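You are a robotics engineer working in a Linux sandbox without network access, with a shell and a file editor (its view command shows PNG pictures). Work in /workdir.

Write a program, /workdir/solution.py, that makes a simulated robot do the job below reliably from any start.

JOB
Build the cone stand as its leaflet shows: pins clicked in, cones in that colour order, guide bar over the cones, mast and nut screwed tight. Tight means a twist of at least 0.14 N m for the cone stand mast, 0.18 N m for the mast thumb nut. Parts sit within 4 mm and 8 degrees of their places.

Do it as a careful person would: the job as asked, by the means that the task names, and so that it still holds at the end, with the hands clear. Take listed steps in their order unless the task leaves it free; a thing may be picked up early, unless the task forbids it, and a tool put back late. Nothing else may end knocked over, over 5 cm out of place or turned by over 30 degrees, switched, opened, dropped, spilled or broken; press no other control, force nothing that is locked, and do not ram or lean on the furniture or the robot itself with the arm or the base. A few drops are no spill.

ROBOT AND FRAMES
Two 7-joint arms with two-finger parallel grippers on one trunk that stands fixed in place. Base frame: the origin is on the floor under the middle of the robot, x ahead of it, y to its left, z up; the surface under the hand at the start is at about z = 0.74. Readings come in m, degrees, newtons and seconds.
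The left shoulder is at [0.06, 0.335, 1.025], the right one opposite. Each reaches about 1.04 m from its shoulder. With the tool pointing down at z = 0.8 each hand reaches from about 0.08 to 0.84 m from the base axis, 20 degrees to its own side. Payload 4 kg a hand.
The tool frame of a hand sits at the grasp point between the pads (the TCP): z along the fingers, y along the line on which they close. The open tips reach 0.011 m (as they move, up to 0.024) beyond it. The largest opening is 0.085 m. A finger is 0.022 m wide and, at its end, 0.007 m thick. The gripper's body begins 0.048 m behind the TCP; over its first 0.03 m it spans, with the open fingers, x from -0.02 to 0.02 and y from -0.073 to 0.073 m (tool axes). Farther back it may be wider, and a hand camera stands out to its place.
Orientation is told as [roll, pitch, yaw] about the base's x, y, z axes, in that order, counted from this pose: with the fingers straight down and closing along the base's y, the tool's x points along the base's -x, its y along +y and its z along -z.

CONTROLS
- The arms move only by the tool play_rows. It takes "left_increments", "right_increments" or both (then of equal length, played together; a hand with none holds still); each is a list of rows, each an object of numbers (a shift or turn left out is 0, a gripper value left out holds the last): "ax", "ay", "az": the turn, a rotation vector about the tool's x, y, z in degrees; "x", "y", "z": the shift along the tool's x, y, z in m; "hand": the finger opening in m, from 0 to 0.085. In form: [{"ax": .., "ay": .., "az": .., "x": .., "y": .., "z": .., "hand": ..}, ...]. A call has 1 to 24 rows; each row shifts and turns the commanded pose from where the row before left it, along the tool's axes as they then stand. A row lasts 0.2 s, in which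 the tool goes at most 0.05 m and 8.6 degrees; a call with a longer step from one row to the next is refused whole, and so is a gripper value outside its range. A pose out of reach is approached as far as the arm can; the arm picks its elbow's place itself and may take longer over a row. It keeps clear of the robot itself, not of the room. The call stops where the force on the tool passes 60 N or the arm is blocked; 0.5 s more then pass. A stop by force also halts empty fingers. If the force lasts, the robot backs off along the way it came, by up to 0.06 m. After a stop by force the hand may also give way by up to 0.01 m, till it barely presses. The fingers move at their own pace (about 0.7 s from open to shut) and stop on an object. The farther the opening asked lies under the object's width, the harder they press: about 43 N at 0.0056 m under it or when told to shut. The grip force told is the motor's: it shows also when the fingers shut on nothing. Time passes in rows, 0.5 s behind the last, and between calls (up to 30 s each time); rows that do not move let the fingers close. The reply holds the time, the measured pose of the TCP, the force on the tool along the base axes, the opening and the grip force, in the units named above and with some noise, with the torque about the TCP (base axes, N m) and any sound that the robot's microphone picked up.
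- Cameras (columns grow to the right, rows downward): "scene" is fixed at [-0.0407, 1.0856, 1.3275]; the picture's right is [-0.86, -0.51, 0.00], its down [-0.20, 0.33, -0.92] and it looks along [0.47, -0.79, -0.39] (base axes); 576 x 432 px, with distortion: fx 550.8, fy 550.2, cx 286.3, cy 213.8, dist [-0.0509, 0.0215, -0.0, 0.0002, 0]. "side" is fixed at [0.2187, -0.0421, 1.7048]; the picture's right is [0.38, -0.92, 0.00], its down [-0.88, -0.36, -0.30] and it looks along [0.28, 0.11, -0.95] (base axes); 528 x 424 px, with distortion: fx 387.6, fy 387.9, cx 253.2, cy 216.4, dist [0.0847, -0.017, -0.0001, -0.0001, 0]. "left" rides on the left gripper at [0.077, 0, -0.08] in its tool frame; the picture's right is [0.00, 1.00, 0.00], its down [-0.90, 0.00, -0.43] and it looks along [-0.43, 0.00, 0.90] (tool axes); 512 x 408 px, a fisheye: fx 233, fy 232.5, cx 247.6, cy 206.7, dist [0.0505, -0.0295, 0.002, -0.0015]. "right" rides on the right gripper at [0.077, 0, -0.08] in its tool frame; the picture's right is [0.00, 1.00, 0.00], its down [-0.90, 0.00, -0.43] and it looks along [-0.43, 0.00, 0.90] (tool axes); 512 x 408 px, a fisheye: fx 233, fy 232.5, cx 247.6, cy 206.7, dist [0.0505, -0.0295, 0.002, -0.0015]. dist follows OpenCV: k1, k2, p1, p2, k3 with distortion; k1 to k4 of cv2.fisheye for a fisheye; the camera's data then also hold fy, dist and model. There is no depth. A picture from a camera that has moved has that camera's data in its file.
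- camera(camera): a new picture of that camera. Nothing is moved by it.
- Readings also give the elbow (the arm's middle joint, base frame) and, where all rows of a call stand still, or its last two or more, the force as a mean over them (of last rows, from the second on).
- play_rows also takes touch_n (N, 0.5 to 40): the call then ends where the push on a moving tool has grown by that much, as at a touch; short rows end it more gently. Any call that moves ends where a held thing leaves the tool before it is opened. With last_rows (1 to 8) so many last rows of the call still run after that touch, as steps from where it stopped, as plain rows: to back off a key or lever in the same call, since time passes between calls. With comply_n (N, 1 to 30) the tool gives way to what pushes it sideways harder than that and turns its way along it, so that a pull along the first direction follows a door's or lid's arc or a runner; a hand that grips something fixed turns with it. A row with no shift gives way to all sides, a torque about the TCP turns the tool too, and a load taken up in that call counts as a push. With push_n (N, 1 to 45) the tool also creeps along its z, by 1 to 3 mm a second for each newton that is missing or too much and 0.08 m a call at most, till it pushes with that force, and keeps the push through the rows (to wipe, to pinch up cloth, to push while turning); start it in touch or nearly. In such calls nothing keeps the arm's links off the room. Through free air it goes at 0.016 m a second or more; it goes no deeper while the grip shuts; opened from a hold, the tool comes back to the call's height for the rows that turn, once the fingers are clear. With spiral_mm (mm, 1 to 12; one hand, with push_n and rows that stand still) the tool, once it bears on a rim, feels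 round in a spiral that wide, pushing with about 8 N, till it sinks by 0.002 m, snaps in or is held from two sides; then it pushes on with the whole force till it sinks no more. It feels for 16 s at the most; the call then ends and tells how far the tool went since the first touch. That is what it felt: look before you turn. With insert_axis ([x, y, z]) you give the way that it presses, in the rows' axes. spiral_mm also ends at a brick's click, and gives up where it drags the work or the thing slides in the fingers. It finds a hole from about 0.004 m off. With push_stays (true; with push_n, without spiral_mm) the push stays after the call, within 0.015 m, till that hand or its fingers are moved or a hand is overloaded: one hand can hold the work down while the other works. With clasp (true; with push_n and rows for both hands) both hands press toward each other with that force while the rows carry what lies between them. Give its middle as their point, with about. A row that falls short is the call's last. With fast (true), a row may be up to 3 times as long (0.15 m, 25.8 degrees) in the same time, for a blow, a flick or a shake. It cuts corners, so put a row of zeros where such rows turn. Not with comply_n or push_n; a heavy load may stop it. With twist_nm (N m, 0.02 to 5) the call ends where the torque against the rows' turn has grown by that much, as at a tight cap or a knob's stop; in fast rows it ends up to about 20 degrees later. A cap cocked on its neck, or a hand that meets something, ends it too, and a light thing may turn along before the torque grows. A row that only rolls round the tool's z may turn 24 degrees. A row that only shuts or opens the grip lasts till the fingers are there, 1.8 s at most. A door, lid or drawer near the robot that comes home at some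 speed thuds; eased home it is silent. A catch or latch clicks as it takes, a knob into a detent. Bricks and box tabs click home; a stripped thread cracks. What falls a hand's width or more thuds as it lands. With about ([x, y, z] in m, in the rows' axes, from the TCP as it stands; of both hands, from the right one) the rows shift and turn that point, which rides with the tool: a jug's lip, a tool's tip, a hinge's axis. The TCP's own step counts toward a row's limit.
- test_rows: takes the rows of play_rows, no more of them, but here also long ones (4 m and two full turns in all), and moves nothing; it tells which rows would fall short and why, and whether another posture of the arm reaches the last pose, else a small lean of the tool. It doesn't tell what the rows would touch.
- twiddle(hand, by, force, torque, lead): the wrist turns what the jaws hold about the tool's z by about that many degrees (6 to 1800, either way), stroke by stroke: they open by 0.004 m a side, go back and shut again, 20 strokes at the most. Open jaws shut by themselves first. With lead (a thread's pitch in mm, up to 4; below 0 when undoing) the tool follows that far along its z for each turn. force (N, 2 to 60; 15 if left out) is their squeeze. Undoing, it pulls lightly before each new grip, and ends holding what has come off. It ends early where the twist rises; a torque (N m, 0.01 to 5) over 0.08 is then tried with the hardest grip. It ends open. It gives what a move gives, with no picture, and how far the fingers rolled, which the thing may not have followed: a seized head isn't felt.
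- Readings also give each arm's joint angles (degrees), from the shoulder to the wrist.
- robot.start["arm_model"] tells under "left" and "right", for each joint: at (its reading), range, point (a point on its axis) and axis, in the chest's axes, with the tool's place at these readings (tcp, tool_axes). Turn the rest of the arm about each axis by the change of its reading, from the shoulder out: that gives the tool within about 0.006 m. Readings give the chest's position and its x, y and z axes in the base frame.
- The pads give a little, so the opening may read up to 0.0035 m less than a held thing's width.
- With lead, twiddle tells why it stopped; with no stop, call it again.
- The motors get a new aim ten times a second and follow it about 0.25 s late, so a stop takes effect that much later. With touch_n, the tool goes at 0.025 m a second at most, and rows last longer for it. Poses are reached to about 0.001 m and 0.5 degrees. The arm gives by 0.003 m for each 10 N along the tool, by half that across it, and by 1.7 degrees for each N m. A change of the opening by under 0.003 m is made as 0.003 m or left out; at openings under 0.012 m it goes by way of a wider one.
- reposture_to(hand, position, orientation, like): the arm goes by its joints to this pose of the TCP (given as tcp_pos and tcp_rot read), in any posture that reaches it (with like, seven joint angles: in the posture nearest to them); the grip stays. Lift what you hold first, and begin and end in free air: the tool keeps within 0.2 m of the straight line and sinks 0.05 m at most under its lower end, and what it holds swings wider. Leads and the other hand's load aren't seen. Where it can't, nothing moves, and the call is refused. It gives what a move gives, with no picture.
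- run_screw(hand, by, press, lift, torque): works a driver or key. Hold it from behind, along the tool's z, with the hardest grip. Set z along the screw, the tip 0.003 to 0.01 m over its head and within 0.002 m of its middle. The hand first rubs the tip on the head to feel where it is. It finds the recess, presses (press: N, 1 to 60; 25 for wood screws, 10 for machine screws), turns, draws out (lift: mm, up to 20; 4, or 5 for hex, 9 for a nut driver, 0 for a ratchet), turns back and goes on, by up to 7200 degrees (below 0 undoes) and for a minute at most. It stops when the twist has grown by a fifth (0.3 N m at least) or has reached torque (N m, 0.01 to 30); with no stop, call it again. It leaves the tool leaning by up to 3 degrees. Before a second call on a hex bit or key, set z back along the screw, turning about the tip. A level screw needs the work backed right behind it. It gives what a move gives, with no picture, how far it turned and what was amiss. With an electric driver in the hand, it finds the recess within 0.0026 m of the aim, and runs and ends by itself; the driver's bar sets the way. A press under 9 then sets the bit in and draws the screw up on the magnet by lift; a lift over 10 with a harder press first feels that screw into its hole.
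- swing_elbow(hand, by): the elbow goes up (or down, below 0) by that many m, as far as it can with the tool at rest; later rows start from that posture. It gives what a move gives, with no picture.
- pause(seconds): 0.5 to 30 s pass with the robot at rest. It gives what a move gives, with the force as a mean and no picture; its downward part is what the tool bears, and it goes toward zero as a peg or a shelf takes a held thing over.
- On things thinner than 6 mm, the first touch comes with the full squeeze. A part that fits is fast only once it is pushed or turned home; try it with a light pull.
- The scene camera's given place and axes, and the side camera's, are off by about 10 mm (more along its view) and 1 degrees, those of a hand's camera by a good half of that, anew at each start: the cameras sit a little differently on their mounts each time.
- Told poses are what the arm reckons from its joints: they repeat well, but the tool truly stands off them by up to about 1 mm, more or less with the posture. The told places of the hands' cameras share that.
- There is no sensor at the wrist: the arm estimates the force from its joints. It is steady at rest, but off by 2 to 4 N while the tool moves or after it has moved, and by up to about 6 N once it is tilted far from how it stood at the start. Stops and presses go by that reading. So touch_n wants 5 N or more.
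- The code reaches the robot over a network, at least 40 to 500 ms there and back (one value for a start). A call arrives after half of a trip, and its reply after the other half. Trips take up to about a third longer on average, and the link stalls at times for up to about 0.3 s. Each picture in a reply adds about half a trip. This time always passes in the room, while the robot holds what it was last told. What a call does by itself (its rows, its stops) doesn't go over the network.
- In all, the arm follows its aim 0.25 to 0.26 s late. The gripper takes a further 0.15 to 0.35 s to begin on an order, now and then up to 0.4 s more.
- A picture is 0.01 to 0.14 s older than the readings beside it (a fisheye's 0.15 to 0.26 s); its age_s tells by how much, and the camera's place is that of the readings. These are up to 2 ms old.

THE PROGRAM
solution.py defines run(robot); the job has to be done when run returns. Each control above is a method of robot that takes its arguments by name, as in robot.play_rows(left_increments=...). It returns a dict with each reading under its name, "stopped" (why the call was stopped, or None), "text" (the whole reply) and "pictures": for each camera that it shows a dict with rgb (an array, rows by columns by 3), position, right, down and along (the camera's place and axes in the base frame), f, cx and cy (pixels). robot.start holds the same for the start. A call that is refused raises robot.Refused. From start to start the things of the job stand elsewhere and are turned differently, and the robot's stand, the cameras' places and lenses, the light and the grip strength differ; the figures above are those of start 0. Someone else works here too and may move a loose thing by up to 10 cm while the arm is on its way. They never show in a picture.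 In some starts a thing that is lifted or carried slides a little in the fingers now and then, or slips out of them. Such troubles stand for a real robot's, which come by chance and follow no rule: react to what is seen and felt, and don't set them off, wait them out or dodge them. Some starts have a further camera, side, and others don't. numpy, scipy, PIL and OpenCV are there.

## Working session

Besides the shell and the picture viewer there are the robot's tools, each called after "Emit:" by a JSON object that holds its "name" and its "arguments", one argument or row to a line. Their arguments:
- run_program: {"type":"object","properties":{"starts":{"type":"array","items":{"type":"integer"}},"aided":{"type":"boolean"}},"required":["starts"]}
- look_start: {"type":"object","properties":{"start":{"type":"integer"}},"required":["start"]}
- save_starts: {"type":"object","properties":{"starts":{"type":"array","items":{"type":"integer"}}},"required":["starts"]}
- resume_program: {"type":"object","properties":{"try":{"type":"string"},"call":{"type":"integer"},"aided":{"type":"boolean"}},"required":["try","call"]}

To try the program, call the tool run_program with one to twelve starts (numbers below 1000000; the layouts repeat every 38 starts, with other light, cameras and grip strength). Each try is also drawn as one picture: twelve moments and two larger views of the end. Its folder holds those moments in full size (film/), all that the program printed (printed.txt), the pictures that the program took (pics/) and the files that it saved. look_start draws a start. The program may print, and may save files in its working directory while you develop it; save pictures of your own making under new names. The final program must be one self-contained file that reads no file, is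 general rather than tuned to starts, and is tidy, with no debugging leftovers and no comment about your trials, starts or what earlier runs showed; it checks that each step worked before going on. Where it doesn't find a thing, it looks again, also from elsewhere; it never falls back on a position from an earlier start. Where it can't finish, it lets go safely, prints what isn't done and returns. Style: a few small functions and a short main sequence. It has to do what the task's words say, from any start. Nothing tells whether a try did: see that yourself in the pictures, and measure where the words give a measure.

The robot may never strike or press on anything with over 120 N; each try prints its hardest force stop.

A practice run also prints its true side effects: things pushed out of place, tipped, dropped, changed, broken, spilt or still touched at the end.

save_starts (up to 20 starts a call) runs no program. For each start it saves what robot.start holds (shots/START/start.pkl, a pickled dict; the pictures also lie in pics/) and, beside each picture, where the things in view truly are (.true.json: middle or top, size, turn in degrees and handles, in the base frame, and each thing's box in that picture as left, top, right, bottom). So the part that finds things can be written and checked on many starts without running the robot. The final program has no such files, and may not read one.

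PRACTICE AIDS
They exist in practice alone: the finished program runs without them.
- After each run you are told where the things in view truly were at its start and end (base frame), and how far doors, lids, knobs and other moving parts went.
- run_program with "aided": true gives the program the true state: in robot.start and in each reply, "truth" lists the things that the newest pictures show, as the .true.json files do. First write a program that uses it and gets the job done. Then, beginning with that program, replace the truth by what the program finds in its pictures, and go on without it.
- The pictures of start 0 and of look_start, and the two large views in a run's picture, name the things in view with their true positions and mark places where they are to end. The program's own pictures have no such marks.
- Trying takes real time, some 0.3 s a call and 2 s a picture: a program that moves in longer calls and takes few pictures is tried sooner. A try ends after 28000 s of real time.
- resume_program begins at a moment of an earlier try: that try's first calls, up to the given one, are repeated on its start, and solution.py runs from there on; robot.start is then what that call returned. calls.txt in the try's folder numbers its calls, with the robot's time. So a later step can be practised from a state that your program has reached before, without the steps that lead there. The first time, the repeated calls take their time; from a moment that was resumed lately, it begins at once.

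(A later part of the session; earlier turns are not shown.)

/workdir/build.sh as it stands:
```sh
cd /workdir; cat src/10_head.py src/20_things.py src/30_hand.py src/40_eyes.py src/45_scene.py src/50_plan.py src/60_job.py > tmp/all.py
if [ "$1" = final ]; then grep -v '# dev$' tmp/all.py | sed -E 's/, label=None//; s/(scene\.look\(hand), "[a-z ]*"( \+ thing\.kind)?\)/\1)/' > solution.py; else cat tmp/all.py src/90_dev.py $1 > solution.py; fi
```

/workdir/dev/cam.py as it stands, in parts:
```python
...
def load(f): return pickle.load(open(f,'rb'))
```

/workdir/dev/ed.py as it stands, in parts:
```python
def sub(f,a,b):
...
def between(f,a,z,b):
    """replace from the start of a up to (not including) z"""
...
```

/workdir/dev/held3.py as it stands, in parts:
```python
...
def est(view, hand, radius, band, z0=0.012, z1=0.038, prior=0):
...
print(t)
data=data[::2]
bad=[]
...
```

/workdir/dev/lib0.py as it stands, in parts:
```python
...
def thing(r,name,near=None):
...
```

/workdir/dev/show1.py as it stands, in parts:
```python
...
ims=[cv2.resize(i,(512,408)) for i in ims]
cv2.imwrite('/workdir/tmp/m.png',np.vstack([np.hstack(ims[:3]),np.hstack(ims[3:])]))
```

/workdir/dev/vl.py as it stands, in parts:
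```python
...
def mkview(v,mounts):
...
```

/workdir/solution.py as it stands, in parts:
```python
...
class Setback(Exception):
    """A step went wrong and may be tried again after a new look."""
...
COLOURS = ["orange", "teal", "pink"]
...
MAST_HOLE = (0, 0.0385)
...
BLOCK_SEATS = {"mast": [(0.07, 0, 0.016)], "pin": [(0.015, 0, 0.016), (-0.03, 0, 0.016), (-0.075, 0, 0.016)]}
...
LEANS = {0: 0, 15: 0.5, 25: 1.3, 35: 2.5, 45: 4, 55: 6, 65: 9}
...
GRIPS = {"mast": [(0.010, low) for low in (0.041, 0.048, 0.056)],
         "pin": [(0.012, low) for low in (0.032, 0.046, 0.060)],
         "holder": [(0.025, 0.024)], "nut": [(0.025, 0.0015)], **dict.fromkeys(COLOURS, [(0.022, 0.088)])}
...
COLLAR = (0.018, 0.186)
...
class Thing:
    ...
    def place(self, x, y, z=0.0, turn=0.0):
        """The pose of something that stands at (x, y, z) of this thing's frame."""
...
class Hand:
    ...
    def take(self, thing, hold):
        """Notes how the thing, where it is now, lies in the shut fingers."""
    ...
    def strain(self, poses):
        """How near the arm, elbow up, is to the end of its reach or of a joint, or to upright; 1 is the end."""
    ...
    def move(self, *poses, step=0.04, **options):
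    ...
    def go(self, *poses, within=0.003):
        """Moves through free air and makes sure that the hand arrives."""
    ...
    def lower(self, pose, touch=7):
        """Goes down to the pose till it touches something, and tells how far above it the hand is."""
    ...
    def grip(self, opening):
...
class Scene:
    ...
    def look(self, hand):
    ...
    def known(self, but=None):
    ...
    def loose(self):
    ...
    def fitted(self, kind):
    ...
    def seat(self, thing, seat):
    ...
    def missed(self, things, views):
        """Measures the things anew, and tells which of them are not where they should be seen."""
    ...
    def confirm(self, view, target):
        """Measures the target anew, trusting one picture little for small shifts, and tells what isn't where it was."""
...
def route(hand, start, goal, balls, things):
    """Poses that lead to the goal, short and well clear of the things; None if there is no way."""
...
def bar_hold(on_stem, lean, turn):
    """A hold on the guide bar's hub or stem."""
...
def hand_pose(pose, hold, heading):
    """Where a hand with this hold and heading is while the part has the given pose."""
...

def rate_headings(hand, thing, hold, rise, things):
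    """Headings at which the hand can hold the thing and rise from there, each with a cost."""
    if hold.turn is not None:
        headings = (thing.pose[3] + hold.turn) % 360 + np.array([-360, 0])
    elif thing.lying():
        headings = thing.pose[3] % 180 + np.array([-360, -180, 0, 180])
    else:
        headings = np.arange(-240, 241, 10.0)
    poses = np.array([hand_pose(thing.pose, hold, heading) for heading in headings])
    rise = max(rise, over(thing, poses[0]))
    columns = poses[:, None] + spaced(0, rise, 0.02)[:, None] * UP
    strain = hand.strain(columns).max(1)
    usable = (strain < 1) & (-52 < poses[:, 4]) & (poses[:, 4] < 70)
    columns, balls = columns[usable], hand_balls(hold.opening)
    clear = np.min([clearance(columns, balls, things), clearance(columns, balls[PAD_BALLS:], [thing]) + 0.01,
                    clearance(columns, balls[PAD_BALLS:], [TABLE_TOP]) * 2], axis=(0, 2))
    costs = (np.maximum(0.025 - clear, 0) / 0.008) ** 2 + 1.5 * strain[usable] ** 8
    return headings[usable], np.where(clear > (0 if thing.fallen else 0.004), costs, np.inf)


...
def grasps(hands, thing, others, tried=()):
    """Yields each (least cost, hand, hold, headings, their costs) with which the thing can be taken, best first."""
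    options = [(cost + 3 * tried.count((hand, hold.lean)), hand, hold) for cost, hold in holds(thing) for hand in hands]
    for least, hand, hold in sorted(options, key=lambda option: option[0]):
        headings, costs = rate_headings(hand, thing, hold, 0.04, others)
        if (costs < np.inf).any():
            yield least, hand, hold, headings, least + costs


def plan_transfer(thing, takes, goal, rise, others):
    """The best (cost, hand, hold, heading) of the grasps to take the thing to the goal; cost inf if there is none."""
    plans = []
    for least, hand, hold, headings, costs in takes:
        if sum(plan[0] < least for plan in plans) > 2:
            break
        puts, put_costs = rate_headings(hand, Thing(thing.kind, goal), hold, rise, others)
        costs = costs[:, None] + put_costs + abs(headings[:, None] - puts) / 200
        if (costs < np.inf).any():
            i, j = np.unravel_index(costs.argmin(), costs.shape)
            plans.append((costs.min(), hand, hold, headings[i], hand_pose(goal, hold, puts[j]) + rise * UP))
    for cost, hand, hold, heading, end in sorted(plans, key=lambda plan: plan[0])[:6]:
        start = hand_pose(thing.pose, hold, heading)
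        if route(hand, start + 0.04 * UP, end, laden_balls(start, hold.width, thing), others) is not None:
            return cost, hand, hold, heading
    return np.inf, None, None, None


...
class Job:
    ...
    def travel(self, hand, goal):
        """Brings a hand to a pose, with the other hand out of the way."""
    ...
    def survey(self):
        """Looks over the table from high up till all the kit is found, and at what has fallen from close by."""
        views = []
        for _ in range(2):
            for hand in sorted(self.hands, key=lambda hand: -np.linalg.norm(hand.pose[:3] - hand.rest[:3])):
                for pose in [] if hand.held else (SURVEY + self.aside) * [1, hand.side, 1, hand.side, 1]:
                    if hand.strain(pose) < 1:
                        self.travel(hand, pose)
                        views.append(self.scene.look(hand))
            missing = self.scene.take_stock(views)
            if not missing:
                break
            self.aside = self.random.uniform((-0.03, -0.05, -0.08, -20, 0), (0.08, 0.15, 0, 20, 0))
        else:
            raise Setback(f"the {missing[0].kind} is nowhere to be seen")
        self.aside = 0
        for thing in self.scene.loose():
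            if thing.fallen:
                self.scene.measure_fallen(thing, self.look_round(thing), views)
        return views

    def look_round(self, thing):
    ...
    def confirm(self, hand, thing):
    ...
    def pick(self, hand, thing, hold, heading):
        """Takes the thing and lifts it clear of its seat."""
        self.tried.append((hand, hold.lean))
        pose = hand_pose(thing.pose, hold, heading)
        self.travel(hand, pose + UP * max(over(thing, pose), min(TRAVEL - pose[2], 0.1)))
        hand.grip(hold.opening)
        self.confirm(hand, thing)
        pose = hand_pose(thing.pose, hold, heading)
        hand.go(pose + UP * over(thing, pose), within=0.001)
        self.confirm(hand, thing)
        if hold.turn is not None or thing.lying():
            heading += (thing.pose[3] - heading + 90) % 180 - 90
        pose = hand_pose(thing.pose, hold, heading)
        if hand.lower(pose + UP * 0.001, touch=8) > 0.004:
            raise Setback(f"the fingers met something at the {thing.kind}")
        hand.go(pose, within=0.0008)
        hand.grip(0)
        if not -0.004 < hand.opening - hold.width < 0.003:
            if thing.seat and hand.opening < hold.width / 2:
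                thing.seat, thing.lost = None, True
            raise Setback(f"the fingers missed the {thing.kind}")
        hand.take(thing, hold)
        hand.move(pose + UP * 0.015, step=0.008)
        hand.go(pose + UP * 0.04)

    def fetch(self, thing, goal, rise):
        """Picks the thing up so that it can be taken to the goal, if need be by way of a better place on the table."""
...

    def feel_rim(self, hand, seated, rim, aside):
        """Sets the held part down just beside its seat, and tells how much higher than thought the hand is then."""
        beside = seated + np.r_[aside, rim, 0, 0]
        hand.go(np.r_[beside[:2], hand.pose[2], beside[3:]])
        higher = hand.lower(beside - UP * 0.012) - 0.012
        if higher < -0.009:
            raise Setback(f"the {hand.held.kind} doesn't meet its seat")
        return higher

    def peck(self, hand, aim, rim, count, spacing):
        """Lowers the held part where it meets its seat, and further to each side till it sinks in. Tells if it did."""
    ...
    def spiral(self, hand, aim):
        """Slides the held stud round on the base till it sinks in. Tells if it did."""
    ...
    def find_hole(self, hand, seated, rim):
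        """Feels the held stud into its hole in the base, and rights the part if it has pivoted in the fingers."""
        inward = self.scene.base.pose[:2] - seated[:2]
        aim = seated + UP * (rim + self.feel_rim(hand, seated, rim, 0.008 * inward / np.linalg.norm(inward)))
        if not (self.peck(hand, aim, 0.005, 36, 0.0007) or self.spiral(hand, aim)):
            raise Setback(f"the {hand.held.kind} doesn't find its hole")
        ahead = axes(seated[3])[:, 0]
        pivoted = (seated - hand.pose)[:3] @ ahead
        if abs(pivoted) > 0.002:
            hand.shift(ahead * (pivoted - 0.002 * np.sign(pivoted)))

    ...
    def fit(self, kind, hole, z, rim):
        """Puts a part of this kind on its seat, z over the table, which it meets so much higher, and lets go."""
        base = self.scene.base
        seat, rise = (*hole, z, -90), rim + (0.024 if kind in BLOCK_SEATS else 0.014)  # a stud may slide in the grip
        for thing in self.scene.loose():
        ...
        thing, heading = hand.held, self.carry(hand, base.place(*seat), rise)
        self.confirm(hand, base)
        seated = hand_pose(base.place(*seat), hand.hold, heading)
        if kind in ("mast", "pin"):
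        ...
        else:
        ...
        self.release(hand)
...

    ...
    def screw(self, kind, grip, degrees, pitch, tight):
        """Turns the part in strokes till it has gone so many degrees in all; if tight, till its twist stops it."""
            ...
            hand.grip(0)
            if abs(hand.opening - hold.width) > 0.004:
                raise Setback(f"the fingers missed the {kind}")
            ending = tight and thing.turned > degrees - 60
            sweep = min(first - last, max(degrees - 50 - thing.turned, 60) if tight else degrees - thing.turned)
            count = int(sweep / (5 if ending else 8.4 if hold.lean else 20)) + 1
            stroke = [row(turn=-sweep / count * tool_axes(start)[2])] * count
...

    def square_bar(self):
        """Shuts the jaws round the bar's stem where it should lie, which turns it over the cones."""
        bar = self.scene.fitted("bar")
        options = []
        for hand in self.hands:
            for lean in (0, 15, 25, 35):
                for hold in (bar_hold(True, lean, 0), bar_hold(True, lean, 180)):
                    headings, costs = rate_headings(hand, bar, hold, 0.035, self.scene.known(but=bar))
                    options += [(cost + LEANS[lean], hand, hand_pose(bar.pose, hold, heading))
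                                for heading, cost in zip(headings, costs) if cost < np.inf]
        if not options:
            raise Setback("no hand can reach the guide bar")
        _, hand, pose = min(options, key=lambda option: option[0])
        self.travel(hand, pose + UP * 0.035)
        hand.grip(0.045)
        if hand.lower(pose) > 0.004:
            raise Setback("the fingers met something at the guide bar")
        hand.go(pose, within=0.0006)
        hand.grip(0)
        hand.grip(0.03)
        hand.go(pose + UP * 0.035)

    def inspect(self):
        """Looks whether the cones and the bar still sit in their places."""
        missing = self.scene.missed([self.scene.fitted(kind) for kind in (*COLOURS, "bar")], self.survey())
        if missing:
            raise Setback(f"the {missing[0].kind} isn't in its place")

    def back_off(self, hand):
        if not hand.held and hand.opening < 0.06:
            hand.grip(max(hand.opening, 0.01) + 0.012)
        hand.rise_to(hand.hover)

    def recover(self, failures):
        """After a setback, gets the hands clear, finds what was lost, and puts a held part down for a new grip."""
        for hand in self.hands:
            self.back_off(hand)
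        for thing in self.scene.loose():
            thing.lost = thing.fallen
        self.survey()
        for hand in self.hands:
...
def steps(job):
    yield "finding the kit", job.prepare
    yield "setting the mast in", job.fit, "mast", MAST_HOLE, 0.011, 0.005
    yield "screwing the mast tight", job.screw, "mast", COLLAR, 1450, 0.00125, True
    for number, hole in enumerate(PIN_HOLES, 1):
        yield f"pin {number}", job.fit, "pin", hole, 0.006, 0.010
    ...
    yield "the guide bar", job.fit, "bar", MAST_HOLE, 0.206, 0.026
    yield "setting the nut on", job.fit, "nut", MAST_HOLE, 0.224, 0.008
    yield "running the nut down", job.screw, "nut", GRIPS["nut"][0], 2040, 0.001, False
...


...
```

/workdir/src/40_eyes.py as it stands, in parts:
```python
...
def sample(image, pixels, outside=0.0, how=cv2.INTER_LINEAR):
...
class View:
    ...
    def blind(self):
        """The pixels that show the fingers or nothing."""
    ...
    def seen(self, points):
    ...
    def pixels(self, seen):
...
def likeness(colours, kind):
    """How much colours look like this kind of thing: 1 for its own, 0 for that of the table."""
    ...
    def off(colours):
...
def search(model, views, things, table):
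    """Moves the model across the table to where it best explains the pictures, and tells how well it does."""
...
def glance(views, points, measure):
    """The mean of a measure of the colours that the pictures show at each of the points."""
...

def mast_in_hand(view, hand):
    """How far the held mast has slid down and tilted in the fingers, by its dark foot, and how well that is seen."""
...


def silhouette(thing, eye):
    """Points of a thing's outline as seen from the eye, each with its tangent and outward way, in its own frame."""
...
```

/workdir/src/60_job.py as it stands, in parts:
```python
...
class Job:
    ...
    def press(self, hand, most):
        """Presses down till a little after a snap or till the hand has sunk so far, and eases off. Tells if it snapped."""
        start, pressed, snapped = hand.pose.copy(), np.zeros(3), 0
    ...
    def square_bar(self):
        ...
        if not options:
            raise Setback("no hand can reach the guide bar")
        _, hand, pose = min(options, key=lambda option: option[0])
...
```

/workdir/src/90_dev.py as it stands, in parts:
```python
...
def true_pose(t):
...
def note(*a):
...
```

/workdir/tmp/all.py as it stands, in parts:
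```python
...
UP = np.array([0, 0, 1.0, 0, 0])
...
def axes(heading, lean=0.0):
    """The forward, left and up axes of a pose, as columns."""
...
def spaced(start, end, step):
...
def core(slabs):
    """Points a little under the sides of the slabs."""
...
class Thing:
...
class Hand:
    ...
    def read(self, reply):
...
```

```bash
cd /workdir && cat > dev/held4.py <<'EOF'
from held3 import *
for radius,band,prior in ((0.013,0.15,0),(0.013,0.12,0.001),(0.013,0.15,0.002),(0.0128,0.1,0.002)):
        R=np.array([(*est(w,h,radius,band,prior=prior),off[2]) for f,l,w,h,off in data])
        e=R[:,0]*1e3+R[:,3]
        print(radius,band,prior,'slide',e.mean().round(1),e.std().round(1),'tilt',R[:,1].mean().round(1),R[:,1].std().round(1),R[:,1].min(),R[:,1].max(),'score',np.percentile(R[:,2],[0,50]),[np.round(est(w,h,radius,band,prior=prior),3) for w,h in bad],flush=True)
EOF
./py held4.py; echo; python - <<'EOF'
import glob,re
import numpy as np
M=[];P=[]
for f in sorted(glob.glob('/workdir/runs/0[34]*/log.txt')):
    kind=None;last=None
    for l in open(f):
        m=re.search(r'confirm base (\w+)',l)
        if m: kind=m.group(1)
        m=re.search(r'\] (peck \d+|spiral) \[([^\]]*)\]',l)
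        if m: last=float(m.group(2).split()[2])
        if ('seated mast' in l or '] click' in l) and last is not None:
            (M if 'mast' in l else P).append((last,f[14:27])); last=None
M.sort();P.sort()
print(len(M),M[:6],M[-4:]);print(len(P),P[:8],P[-4:])
EOF
```

```text
[{'name': 'cone stand mast', 'centre': [0.707, 0.306, 0.864], 'size': [0.026, 0.025, 0.226], 'yaw': -69.0, 'tilt': 0, 'foot_top_z': [0.751, 0.977]}]
0.013 0.15 0 slide -0.9 2.1 tilt 3.6 5.8 -8.0 22.0 score [0.442 0.67 ] [array([ 0.049, 66.   ,  0.458]), array([  0.025, -12.   ,   0.614])]
0.013 0.12 0.001 slide -0.5 1.9 tilt 1.8 4.1 -8.0 16.0 score [0.408 0.646] [array([ 0.049, 66.   ,  0.454]), array([  0.025, -12.   ,   0.565])]
0.013 0.15 0.002 slide -0.5 1.8 tilt 1.7 3.8 -4.0 16.0 score [0.44  0.661] [array([ 0.049, 66.   ,  0.458]), array([  0.025, -12.   ,   0.614])]
0.0128 0.1 0.002 slide -0.6 1.7 tilt 2.4 3.3 -4.0 16.0 score [0.379 0.621] [array([ 0.049, 68.   ,  0.447]), array([  0.024, -10.   ,   0.533])]

34 [(-5.506, '040_start110/'), (-5.5, '038_start91/l'), (-5.3, '040_start100/'), (-5.246, '043_start103/'), (-5.213, '040_start107/'), (-5.159, '042_start120/')] [(-4.76, '039_start95/l'), (-4.727, '040_start98/l'), (-4.7, '040_start97/l'), (-4.646, '039_start96/l')]
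99 [(-6.556, '033_start49/l'), (-6.052, '038_start92/l'), (-5.999, '040_start98/l'), (-5.918, '042_start111/'), (-5.9, '042_start115/'), (-5.718, '043_start116/'), (-5.697, '037_start88/l'), (-5.695, '038_start92/l')] [(-2.999, '040_start108/'), (-2.816, '040_start103/'), (-2.8, '040_start98/l'), (-2.8, '042_start111/')]
```

```bash
cd /workdir && python - <<'EOF'
import glob,re
for f in sorted(glob.glob('/workdir/runs/0[34]*/log.txt')):
    out=[];sq=''
    for l in open(f):
        m=re.search(r'\] square (\w+) \[([^\]]*)\]',l)
        if m: sq=m.group(1)+' '+' '.join(m.group(2).split())
        m=re.search(r'v\d+ (square|squared|stroke|fitted bar|fitted nut) ',l)
        b=re.search(r'base\([^)]* y(-?\d+)',l); r=re.search(r'bar\([^)]* y(-?\d+)',l)
        if m and b and r and 'nut' in l or (m and b and r and 'bar' in m.group(1)): out.append(f"{m.group(1)[-6:]}:{(int(r.group(1))-int(b.group(1))+90)%180-90}/{b.group(1)}")
    if len(out)>3: print(f[14:26],' '.join(out),'|',sq)
EOF
cat runs/046_start134/printed.txt | cut -c1-300
```

```text
032_start49/ ed bar:0/-82 ed nut:0/-82 stroke:-12/-82 square:-12/-82 quared:0/-82 stroke:3/-82 | left 0.734 0.222 0.96 8. 15.
033_start49/ ed bar:0/-82 ed nut:0/-82 stroke:-12/-82 square:-12/-82 quared:0/-82 stroke:1/-82 | left 0.735 0.223 0.96 7.916 15.
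034_start38/ ed bar:-2/173 ed nut:-2/173 stroke:-14/173 square:-14/173 quared:0/173 stroke:1/173 | left 0.638 0.236 0.958 83.2 0.
034_start78/ ed bar:1/-82 ed nut:1/-82 stroke:-14/-82 square:-14/-82 quared:0/-82 stroke:-1/-82 | left 0.72 0.298 0.96 7.49 15.
038_start89/ ed bar:-2/-71 ed nut:-1/-71 stroke:-8/-71 square:-8/-71 quared:0/-71 stroke:0/-71 | left 0.669 0.247 0.958 18.737 -0.
038_start90/ ed bar:-2/-97 ed nut:-2/-97 stroke:-75/-97 square:-75/-97 quared:-75/-97 stroke:-25/-97 stroke:-25/-97 stroke:-25/-97 stroke:-25/-97 stroke:-25/-97 stroke:-25/-97 stroke:-25/-97 | left 0.734 0.241 0.96 -7.039 15.
038_start92/ ed bar:1/-92 ed nut:1/-92 stroke:-8/-92 square:-8/-92 quared:1/-92 stroke:-1/-92 | left 0.596 0.125 0.958 -1.393 -0.
040_start100 ed bar:0/86 ed nut:1/86 stroke:-5/86 square:-5/86 quared:0/86 stroke:0/86 | left 0.673 0.109 0.958 -4.13 -0.
040_start101 ed bar:1/94 ed nut:1/94 stroke:-11/94 square:-11/94 quared:0/94 stroke:-1/94 | left 0.693 0.28 0.958 3.779 -0.
040_start102 ed bar:0/-89 ed nut:1/-89 stroke:-5/-89 square:-5/-89 quared:0/-89 stroke:-1/-89 | left 0.642 0.244 0.958 0.781 -0.
040_start103 ed bar:-2/-101 ed nut:-2/-101 stroke:-10/-101 square:-10/-101 quared:-1/-101 stroke:1/-101 | left 0.711 0.061 0.96 -11.266 15.
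040_start105 ed bar:0/104 ed nut:1/104 stroke:-7/104 square:-7/104 quared:0/104 stroke:0/104 | left 0.667 0.212 0.958 14.391 -0.
040_start106 ed bar:1/-73 ed nut:1/-73 stroke:-7/-73 square:-7/-73 quared:1/-73 stroke:2/-73 | left 0.651 0.146 0.958 17.364 0.
040_start107 ed bar:0/-95 ed nut:0/-95 stroke:-9/-95 square:-9/-95 quared:0/-95 stroke:0/-95 | left 0.626 0.178 0.958 -5.659 0.
040_start108 ed bar:2/-78 ed nut:2/-78 stroke:83/-78 square:83/-78 quared:83/-78 stroke:-58/-78 stroke:-58/-78 stroke:-58/-78 stroke:-58/-78 stroke:-58/-78 stroke:-58/-78 stroke:-58/-78 | left 0.677 0.086 0.96 11.998 15.
040_start110 ed bar:1/-84 ed nut:1/-84 stroke:-7/-84 square:-7/-84 quared:1/-84 stroke:-4/-84 | left 0.66 0.104 0.96 6.458 15.
040_start97/ ed bar:2/-83 ed nut:2/-83 stroke:-4/-83 square:-4/-83 quared:-1/-83 stroke:-1/-83 | left 0.635 0.15 0.958 6.26 -0.
040_start98/ ed bar:1/-102 ed nut:1/-102 stroke:-9/-102 square:-9/-102 quared:0/-102 stroke:-2/-102 | left 0.65 0.185 0.958 -12.26 -0.
040_start99/ ed bar:3/-103 ed nut:3/-103 stroke:-4/-103 square:-4/-103 quared:0/-103 stroke:1/-103 | left 0.674 0.127 0.96 -12.717 15.
041_start108 ed nut:3/-78 stroke:-9/-78 square:-9/-78 quared:1/-78 stroke:1/-78 | left 0.677 0.086 0.96 12.102 15.
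042_start109 ed bar:0/91 ed nut:0/91 stroke:-9/91 square:-9/91 quared:1/91 stroke:0/91 | right 0.535 -0.044 0.958 1.471 0.
042_start111 ed bar:1/-95 ed nut:2/-95 stroke:-7/-95 square:-7/-95 quared:0/-95 stroke:-1/-95 | left 0.694 0.2 0.96 -5.288 15.
042_start112 ed bar:0/-104 ed nut:-1/-104 stroke:-21/-104 square:-21/-104 quared:0/-104 stroke:2/-104 | left 0.729 0.206 0.96 -13.711 15.
042_start114 ed bar:-1/173 ed nut:-1/173 stroke:-11/173 square:-11/173 quared:1/173 stroke:1/173 | left 0.638 0.237 0.958 83.449 0.
042_start115 ed bar:1/-102 ed nut:0/-102 stroke:-13/-102 square:-13/-102 quared:0/-102 stroke:-1/-102 | left 0.656 0.171 0.958 -12.017 0.
042_start116 ed bar:0/-82 ed nut:-1/-82 stroke:-17/-82 square:-17/-82 quared:0/-82 stroke:-2/-82 | left 0.72 0.298 0.96 7.366 15.
042_start117 ed bar:-1/-49 ed nut:-2/-49 stroke:-14/-49 square:-14/-49 quared:0/-49 stroke:-1/-49 | left 0.604 0.141 0.958 40.923 -0.
042_start118 ed bar:0/-76 ed nut:0/-76 stroke:-7/-76 square:-7/-76 quared:0/-76 stroke:-2/-76 | left 0.676 0.297 0.958 14.04 -0.
042_start119 ed bar:-2/119 ed nut:-2/119 stroke:-6/119 square:-6/119 quared:1/119 stroke:1/119 | left 0.625 0.17 0.958 29.059 -0.
042_start120 ed bar:-1/56 ed nut:-2/56 stroke:-11/56 square:-11/56 quared:0/56 stroke:1/56 | left 0.694 0.133 0.96 -34.293 15.
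042_start121 ed bar:1/4 ed nut:0/5 stroke:-3/5 square:-3/5 quared:0/5 stroke:-2/5 | left 0.592 0.177 0.958 -85.451 -0.
Trying again because the left hand can't bring the bar to its place.
Trying again because the bar isn't in its place.
Trying again because the bar isn't in its place.
Trying again because the bar isn't in its place.
Trying again because the bar isn't in its place.
Trying again because the bar isn't in its place.
Trying again because the bar isn't in its place.
Stopped because the bar isn't in its place. Not done: the last look
```

```bash
cd /workdir && cat > dev/skew1.py <<'EOF'
from first import *
def skew(bar, views):
    turns = np.arange(-180, 180)
    points = bar.pose[:3] + core(bar.slabs) @ np.swapaxes(axes(bar.pose[3] + turns), 1, 2)
    s=glance(views, points, lambda colours: likeness(colours, "bar")).mean(1)
    return turns[s.argmax()],round(s.max(),2),round(s[abs(turns-turns[s.argmax()])>15].max(),2)
ims=[]
for d in sorted(glob.glob('/workdir/runs/0[34]*')):
    if not os.path.exists(d+'/log.txt'): continue
    L=open(d+'/log.txt').read()
    m=re.search(r'v(\d+) square ',L)
    if not m: continue
    n=int(m.group(1)); out=[]; sv=[]
    for f in sorted(glob.glob(d+'/v*.pkl'))[n:]:
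        v=load(f)
        if v['label'] not in ('square','squared','survey'): continue
        bar=Thing('bar',[t[1] for t in v['things'] if t[0]=='bar'][0]); T=[true_pose(t)[1] for t in v['truth'] if 'guide bar' in t['name']]
        tr=round((T[0][3]-bar.pose[3]+180)%360-180) if T else None
        w=mkview(v,v['mounts'])
        if v['label']=='survey':
            if len(sv)<10: sv.append(w); last=(bar,tr if tr is not None else last[1])
        elif len(out)<2:
            out.append((v['label'],tr,*skew(bar,[w]))); last=(bar,tr)
            if v['label']=='square' and len(ims)<6 and '040' in d: ims.append(cv2.resize(v['pic']['rgb'][...,::-1],(450,360)))
    if sv: out.append(('survey',last[1],*skew(last[0],sv)))
    print(d[14:],out)
cv2.imwrite('/workdir/tmp/m.png',np.vstack([np.hstack(ims[:3]),np.hstack(ims[3:])]))
EOF
./py skew1.py
```

```text
Traceback (most recent call last):
  File "/workdir/dev/skew1.py", line 19, in <module>
    w=mkview(v,v['mounts'])
               ~^^^^^^^^^^
KeyError: 'mounts'
```

View /workdir/tmp/m.png

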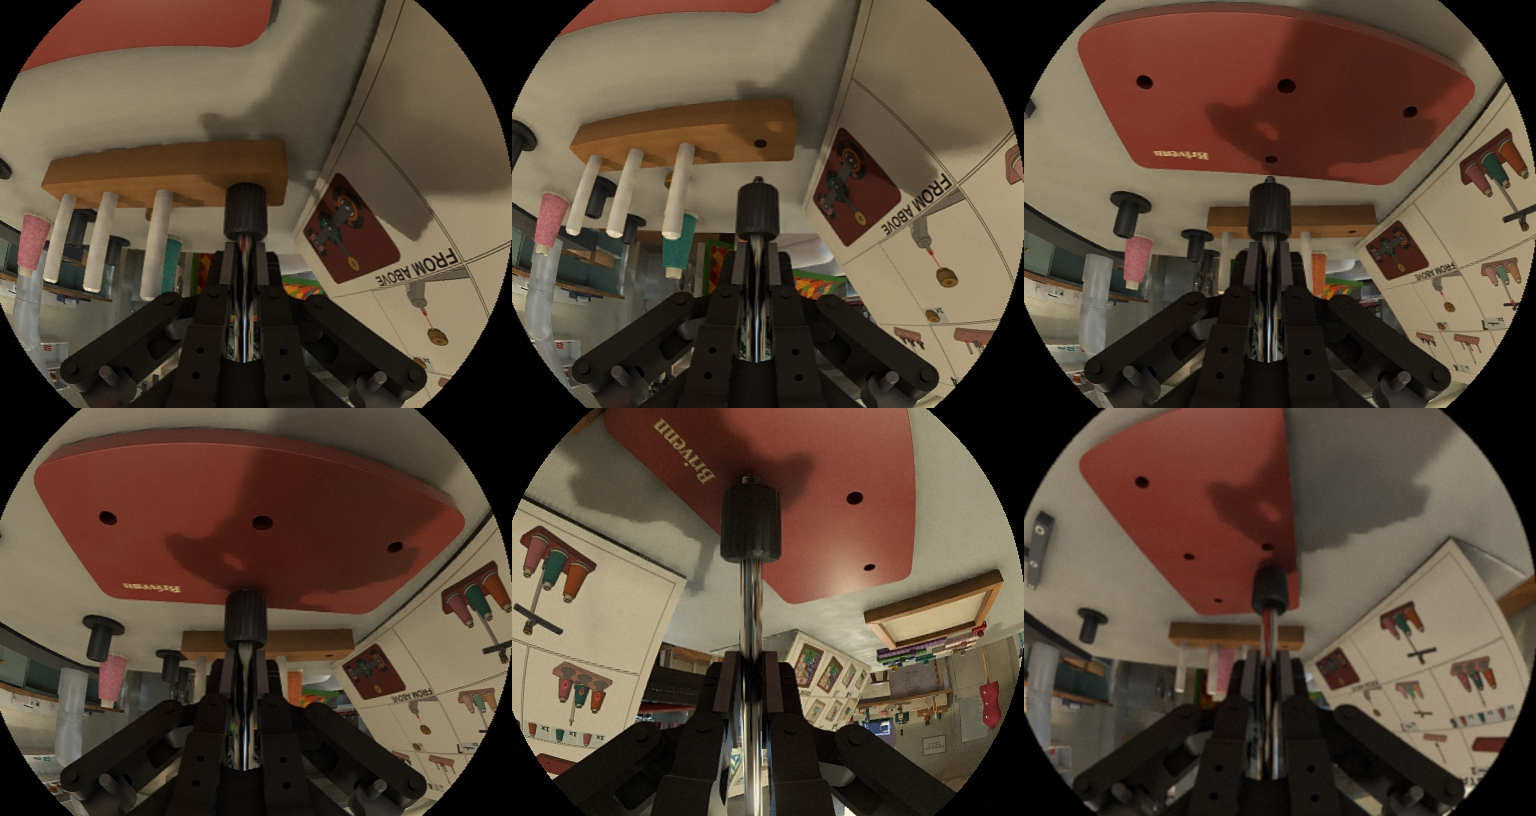

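```bash
cd /workdir && sed -i "s#glob.glob('/workdir/runs/0\[34\]\*')#glob.glob('/workdir/runs/038*')+glob.glob('/workdir/runs/04*')#" dev/skew1.py && ./py skew1.py
```

```text
038_start89 [('square', -8, (-8), (0.29), (0.22)), ('squared', 0, (1), (0.33), (0.18)), ('survey', 0, (1), (0.4), (0.31))]
038_start90 [('square', 105, (106), (0.38), (0.34)), ('squared', 105, (106), (0.36), (0.31)), ('survey', -25, (-24), (0.36), (0.3))]
038_start92 [('square', -9, (-9), (0.3), (0.23)), ('squared', 0, (-1), (0.32), (0.2)), ('survey', -1, (-1), (0.38), (0.27))]
040_start100 [('square', -5, (-7), (0.49), (0.37)), ('squared', 0, (0), (0.46), (0.34)), ('survey', 0, (1), (0.4), (0.32))]
040_start101 [('square', -11, (-12), (0.52), (0.38)), ('squared', 0, (0), (0.47), (0.34)), ('survey', -1, (0), (0.39), (0.3))]
040_start102 [('square', -5, (-5), (0.31), (0.22)), ('squared', 0, (-1), (0.3), (0.18)), ('survey', -1, (-2), (0.35), (0.24))]
040_start103 [('square', -10, (-10), (0.26), (0.18)), ('squared', -1, (-2), (0.21), (0.15)), ('survey', 1, (2), (0.41), (0.32))]
040_start105 [('square', -7, (-9), (0.41), (0.32)), ('squared', 0, (0), (0.4), (0.35)), ('survey', 0, (0), (0.38), (0.3))]
040_start106 [('square', -7, (-5), (0.29), (0.24)), ('squared', 1, (0), (0.3), (0.2)), ('survey', 2, (2), (0.38), (0.29))]
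040_start107 [('square', -8, (-8), (0.34), (0.23)), ('squared', 1, (0), (0.32), (0.18)), ('survey', 1, (0), (0.42), (0.31))]
040_start108 [('square', 83, (93), (0.35), (0.29)), ('squared', 83, (81), (0.37), (0.31)), ('survey', -58, (-58), (0.35), (0.28))]
040_start110 [('square', -7, (-8), (0.28), (0.19)), ('squared', 1, (2), (0.28), (0.19)), ('survey', -4, (-4), (0.43), (0.31))]
040_start97 [('square', -3, (-1), (0.3), (0.23)), ('squared', 0, (2), (0.3), (0.22)), ('survey', 0, (-1), (0.36), (0.28))]
040_start98 [('square', -9, (-13), (0.3), (0.23)), ('squared', 0, (-1), (0.32), (0.21)), ('survey', -2, (-2), (0.42), (0.32))]
040_start99 [('square', -4, (-3), (0.24), (0.2)), ('squared', 0, (5), (0.22), (0.19)), ('survey', 1, (0), (0.37), (0.26))]
041_start108 [('square', -9, (-9), (0.24), (0.18)), ('squared', 1, (3), (0.21), (0.16)), ('survey', 1, (1), (0.43), (0.32))]
042_start109 [('square', -9, (-11), (0.35), (0.26)), ('squared', 1, (-1), (0.32), (0.27)), ('survey', 0, (0), (0.3), (0.23))]
042_start111 [('square', -7, (-8), (0.23), (0.16)), ('squared', 0, (2), (0.18), (0.15)), ('survey', -1, (0), (0.38), (0.3))]
042_start112 [('square', -21, (-22), (0.26), (0.19)), ('squared', 0, (-1), (0.24), (0.17)), ('survey', 2, (1), (0.43), (0.32))]
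042_start114 [('square', -11, (-13), (0.38), (0.32)), ('squared', 1, (0), (0.3), (0.22)), ('survey', 1, (0), (0.4), (0.25))]
042_start115 [('square', -13, (-10), (0.35), (0.22)), ('squared', 0, (-2), (0.31), (0.22)), ('survey', -1, (-1), (0.42), (0.31))]
042_start116 [('square', -16, (-15), (0.27), (0.21)), ('squared', 1, (3), (0.22), (0.18)), ('survey', -1, (-2), (0.45), (0.33))]
042_start117 [('square', -14, (-14), (0.33), (0.21)), ('squared', 0, (0), (0.35), (0.2)), ('survey', -1, (0), (0.37), (0.27))]
042_start118 [('square', -7, (-7), (0.26), (0.2)), ('squared', 0, (0), (0.27), (0.18)), ('survey', -2, (-2), (0.33), (0.26))]
042_start119 [('square', -6, (-8), (0.39), (0.29)), ('squared', 1, (-1), (0.37), (0.28)), ('survey', 1, (0), (0.37), (0.25))]
042_start120 [('square', -11, (-11), (0.39), (0.27)), ('squared', 0, (-1), (0.36), (0.24)), ('survey', 1, (1), (0.4), (0.32))]
042_start121 [('square', -3, (-3), (0.53), (0.39)), ('squared', 0, (-1), (0.51), (0.39)), ('survey', -2, (-2), (0.36), (0.26))]
```

```bash
cd /workdir && cat dev/ed.py && cp -r src old/src_ctx9a && cat > dev/e90.py <<'EOF'
from ed import *
import re
s=open('/workdir/src/40_eyes.py').read()
a=s.index('def mast_in_hand'); b=s.index('def silhouette')
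s=s[:a]+'''def skew(bar, views):
    """How far the pictures show the guide bar turned on its mast."""
    turns = np.arange(-180, 180)
    points = bar.pose[:3] + core(bar.slabs) @ np.swapaxes(axes(bar.pose[3] + turns), 1, 2)
    return turns[glance(views, points, lambda colours: likeness(colours, "bar")).mean(1).argmax()]


def mast_in_hand(view, hand):
    """How far the held mast has slid down and tilted in the fingers, by the outline of its dark foot."""
    z0, z1, radius = *hand.held.slabs[0, 4:6], 0.0128
    sides = np.array([(0, side * radius, z) for side in (-1, 1) for z in spaced(z0 + 0.002, z1 - 0.002, 0.003)])
    ends = np.array(list(product(*[(-0.7 * radius, 0.7 * radius)] * 2, (z0, z1))))
    past = np.sign(ends[:, 2:] - (z0 + z1) / 2) * UP[:3] * 0.0015
    local = np.r_[sides * (1, 0.9, 1), sides * (1, 0.4, 1), ends - past, sides * (1, 1.1, 1), ends + past]
    slides, tilts = np.mgrid[-0.012:0.13:0.001, -80:81:2].reshape(2, -1)
    turned = axes(hand.pose[3], hand.pose[4] - hand.hold.lean + tilts)
    points = hand.pose[:3] + (local - hand.hold.offset - slides[:, None, None] * UP[:3]) @ np.swapaxes(turned, 1, 2)
    dark = np.where(view.blind(), np.float32(0.5), likeness(view.colours * (1, 1, 1, 0), "mast"))
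    inside, beside, beyond = np.split(sample(dark, view.pixels(view.seen(points))), [-len(sides) - 8, -8], axis=1)
    scores = inside.mean(1) - 0.6 * beside.mean(1) - 0.4 * beyond.reshape(-1, 4, 2).min(1).mean(1)
    best = (scores - 0.002 * abs(tilts)).argmax()
    return slides[best], tilts[best]


'''+s[b:]
open('/workdir/src/40_eyes.py','w').write(s)
EOF
./py e90.py; cat > dev/held5.py <<'EOF'
from held3 import *
R=np.array([(*mast_in_hand(w,h),off[2]) for f,l,w,h,off in data]); e=R[:,0]*1e3+R[:,2]
print('slide',e.mean().round(1),e.std().round(1),'tilt',R[:,1].mean().round(1),R[:,1].std().round(1),np.sort(R[:,1])[[0,1,-4,-3,-2,-1]],[np.round(mast_in_hand(w,h),3) for w,h in bad])
EOF
sed -i 's/^data=data\[::2\]//' dev/held3.py; ./py held5.py | tail -1; sed -i 's/reshape(-1, 4, 2).min(1).mean(1)/reshape(-1, 2, 2, 2).min(1).mean((1, 2))/' src/40_eyes.py; ./py held5.py | tail -1;  sed -i 's/0.4 \* beyond.reshape(-1, 2, 2, 2).min(1).mean((1, 2))/0.4 * beyond.mean(1)/' src/40_eyes.py; ./py held5.py | tail -1
```

```text
def sub(f,a,b):
    f='/workdir/src/'+f+'.py'; s=open(f).read(); assert s.count(a)==1,(f,a,s.count(a)); open(f,'w').write(s.replace(a,b))
def between(f,a,z,b):
    """replace from the start of a up to (not including) z"""
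    f='/workdir/src/'+f+'.py'; s=open(f).read(); assert s.count(a)==1,(f,a,s.count(a)); i=s.index(a); j=s.index(z,i) if z else len(s); open(f,'w').write(s[:i]+b+s[j:])
slide -0.7 2.0 tilt 2.2 3.2 [-6. -6. 10. 10. 10. 14.] [array([ 0.046, 18.   ]), array([ 0.024, -8.   ])]
slide -0.5 1.7 tilt 2.4 3.2 [-6. -4. 10. 10. 12. 16.] [array([ 0.049, 68.   ]), array([  0.024, -10.   ])]
slide -0.9 2.6 tilt 3.3 4.9 [-6. -6. 14. 16. 16. 16.] [array([ 0.05, 68.  ]), array([0.018, 0.   ])]
```

```bash
cd /workdir && sed -i 's/0.4 \* beyond.mean(1)/0.4 * beyond.reshape(-1, 2, 4).min(1).mean(1)/' src/40_eyes.py; ./py held5.py | tail -1; cat > dev/e91.py <<'EOF'
from ed import *
# higher lift and hover for studs
sub('60_job','''        hand.go(pose + UP * 0.04)
        self.scene.look(hand, "lifted")  # dev
''','''        hand.go(pose + UP * lift(thing))
        self.scene.look(hand, "lifted")  # dev
''')
sub('50_plan','''def rate_headings(''','''def lift(thing):
    """How far a thing is raised before it is carried. One that stands in the block may slide down in the fingers."""
    return 0.07 if thing.seat else 0.04


def rate_headings(''')
sub('50_plan','rate_headings(hand, thing, hold, 0.04, others)','rate_headings(hand, thing, hold, lift(thing), others)')
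sub('50_plan','route(hand, start + 0.04 * UP, end,','route(hand, start + UP * lift(thing), end,')
sub('60_job','''        hand.take(thing, hold)
        self.scene.look(hand, "gripped")  # dev
        hand.move(pose + UP * 0.015, step=0.008)
        hand.go(pose + UP * lift(thing))
''','''        raised = pose + UP * lift(thing)
        hand.take(thing, hold)
        self.scene.look(hand, "gripped")  # dev
        hand.move(pose + UP * 0.015, step=0.008)
        hand.go(raised)
''')
sub('60_job','rim + (0.024 if kind in BLOCK_SEATS else 0.014)','rim + (0.045 if kind in BLOCK_SEATS else 0.014)')
sub('60_job','''    def feel_rim(''','''    def check_mast(self, hand):
        """Looks whether the held mast has tipped in the fingers, where the grip lets the camera see its foot."""
        slide, tilt = mast_in_hand(self.scene.look(hand, "mast"), hand) if hand.hold.lean < 0 else (0, 0)
        note("mast in hand", slide, tilt)  # dev
        if abs(tilt) > 20:
            hand.hold = hand.hold._replace(offset=hand.hold.offset + UP[:3] * slide, lean=hand.hold.lean - tilt)
            hand.read(hand.reply)
            raise Setback("the mast has tipped in the fingers")

    def feel_rim(''')
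sub('60_job','''        if not (self.peck(hand, aim, 0.005, 36, 0.0007) or self.spiral(hand, aim)):
''','''        sunk = self.peck(hand, aim, 0.005, 36, 0.0007) or self.spiral(hand, aim)
        if not sunk or aim[2] - hand.pose[2] > rim + 0.0035:
''')
sub('60_job','''        """Presses down till a little after a snap or till the hand has sunk so far, and eases off. Tells if it snapped."""''',
'''        """Presses down till just past a snap, or so far at most, and eases off. Tells if it snapped."""''')
sub('60_job','''        self.confirm(hand, base)
        note("   joints"''','''        if kind == "mast":
            self.check_mast(hand)
        self.confirm(hand, base)
        note("   joints"''')
# steps that can be taken up again
sub('60_job','''        for thing in self.scene.loose():
            fell_into_place = np.linalg.norm((thing.pose - base.place(*seat))[:3]) < 0.008
            if thing.kind == kind and kind not in BLOCK_SEATS and fell_into_place:
                return self.scene.seat(thing, seat)
''','''        for thing in self.scene.known():
            in_place = thing.kind == kind and np.linalg.norm((thing.pose - base.place(*seat))[:3]) < 0.008
            if in_place and not thing.held and (thing.seat or kind not in BLOCK_SEATS):
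                return self.scene.seat(thing, seat)
''')
sub('60_job','''            if abs(hand.opening - hold.width) > 0.004:
                raise Setback(f"the fingers missed the {kind}")
''','''            if abs(hand.opening - hold.width) > 0.004:
                if hand.opening < hold.width / 2:
                    thing.seat, thing.lost, thing.turned = None, True, 0
                raise Setback(f"the fingers missed the {kind}")
''')
between('60_job','    def square_bar(self):','    def back_off(','''    def square_bar(self):
        """Pushes the bar's stem round to where it should lie, and shuts the jaws on it there."""
        bar = self.scene.fitted("bar")
        turns = spaced(skew(bar, self.survey()), 0, 6)
        options = []
        for hand, lean, way in product(self.hands, (0, 15, 25, 35), (0, 180)):
            hold = bar_hold(True, lean, way)
            for heading, cost in zip(*rate_headings(hand, bar, hold, 0.035, self.scene.known(but=bar))):
                arc = np.array([hand_pose(bar.place(0, 0, 0, turn), hold, heading + turn) for turn in turns])
                if cost < np.inf and hand.strain(arc + UP * 0.035).max() < 1:
                    options.append((cost + LEANS[lean], hand, arc))
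        if not options:
            raise Setback("no hand can reach the guide bar")
        _, hand, arc = min(options, key=lambda option: option[0])
        note("square", hand.name, arc[-1], turns[0])  # dev
        self.travel(hand, arc[0] + UP * 0.035)
        hand.grip(0.045)
        self.scene.look(hand, "square")  # dev
        if hand.lower(arc[0]) > 0.004:
            raise Setback("the fingers met something at the guide bar")
        hand.go(*arc, within=0.0006)
        hand.grip(0)
        note("shut on stem", hand.opening, hand.force, hand.reply[hand.name + "_torque"])  # dev
        hand.grip(0.03)
        hand.go(arc[-1] + UP * 0.035)
        self.scene.look(hand, "squared")  # dev

    def inspect(self):
        """Looks whether the bar and the cones sit in their places."""
        views = self.survey()
        note("skew", skew(self.scene.fitted("bar"), views))  # dev
        if abs(skew(self.scene.fitted("bar"), views)) > 5:
            raise Setback("the guide bar is askew")
        missing = self.scene.missed([self.scene.fitted(colour) for colour in COLOURS], views)
        if missing:
            raise Setback(f"the {missing[0].kind} cone isn't in its place")

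    def mount_mast(self):
        self.fit("mast", MAST_HOLE, 0.011, 0.005)
        self.screw("mast", COLLAR, 1450, 0.00125, tight=True)

    def start_nut(self):
        self.fit("nut", MAST_HOLE, 0.224, 0.008)
        self.screw("nut", GRIPS["nut"][0], 2040, 0.001, tight=False)

    def clamp_bar(self):
        self.square_bar()
        self.screw("nut", GRIPS["nut"][0], 2190, 0.001, tight=True)
        self.inspect()

''')
sub('60_job','''    yield "setting the mast in", job.fit, "mast", MAST_HOLE, 0.011, 0.005
    yield "screwing the mast tight", job.screw, "mast", COLLAR, 1450, 0.00125, True
''','''    yield "the mast", job.mount_mast
''')
between('60_job','    yield "setting the nut on"','\n\ndef run','''    yield "running the nut down", job.start_nut
    yield "clamping the guide bar over the cones", job.clamp_bar
''')
EOF
./py e91.py; sh build.sh final; ./py lint.py; awk 'length>121' solution.py; sh build.sh
```

```text
slide -0.5 1.7 tilt 2.4 3.2 [-6. -4. 10. 10. 12. 16.] [array([ 0.049, 68.   ]), array([  0.024, -10.   ])]
unused globals {'run'}
unused methods []
```

```bash
cd /workdir && cat > dev/e92.py <<'EOF'
from ed import *
sub('60_job','if hand.opening < hold.width / 2:\n                    thing.seat, thing.lost, thing.turned','if hand.opening < hold.width / 2 and thing.turned < degrees / 2:\n                    thing.seat, thing.lost, thing.turned')
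EOF
./py e92.py; cat > dev/x_skew.py <<'EOF'

_inspect=Job.inspect
def _forced(self):
    _inspect(self)
    if not getattr(self,'forced',0):
        self.forced=1; note('FORCING A SKEW WITH THE NUT TIGHT')
        bar=self.scene.fitted('bar'); seat=bar.seat[1]
        self.scene.seat(bar,(*seat[:3],seat[3]+(12 if self.scene.base.pose[3]%2<1 else -12)))
        try: self.square_bar()
        finally: self.scene.seat(bar,seat)
        _inspect(self)
Job.inspect=_forced
EOF
sh build.sh dev/x_skew.py
```

```text
(no output)
```

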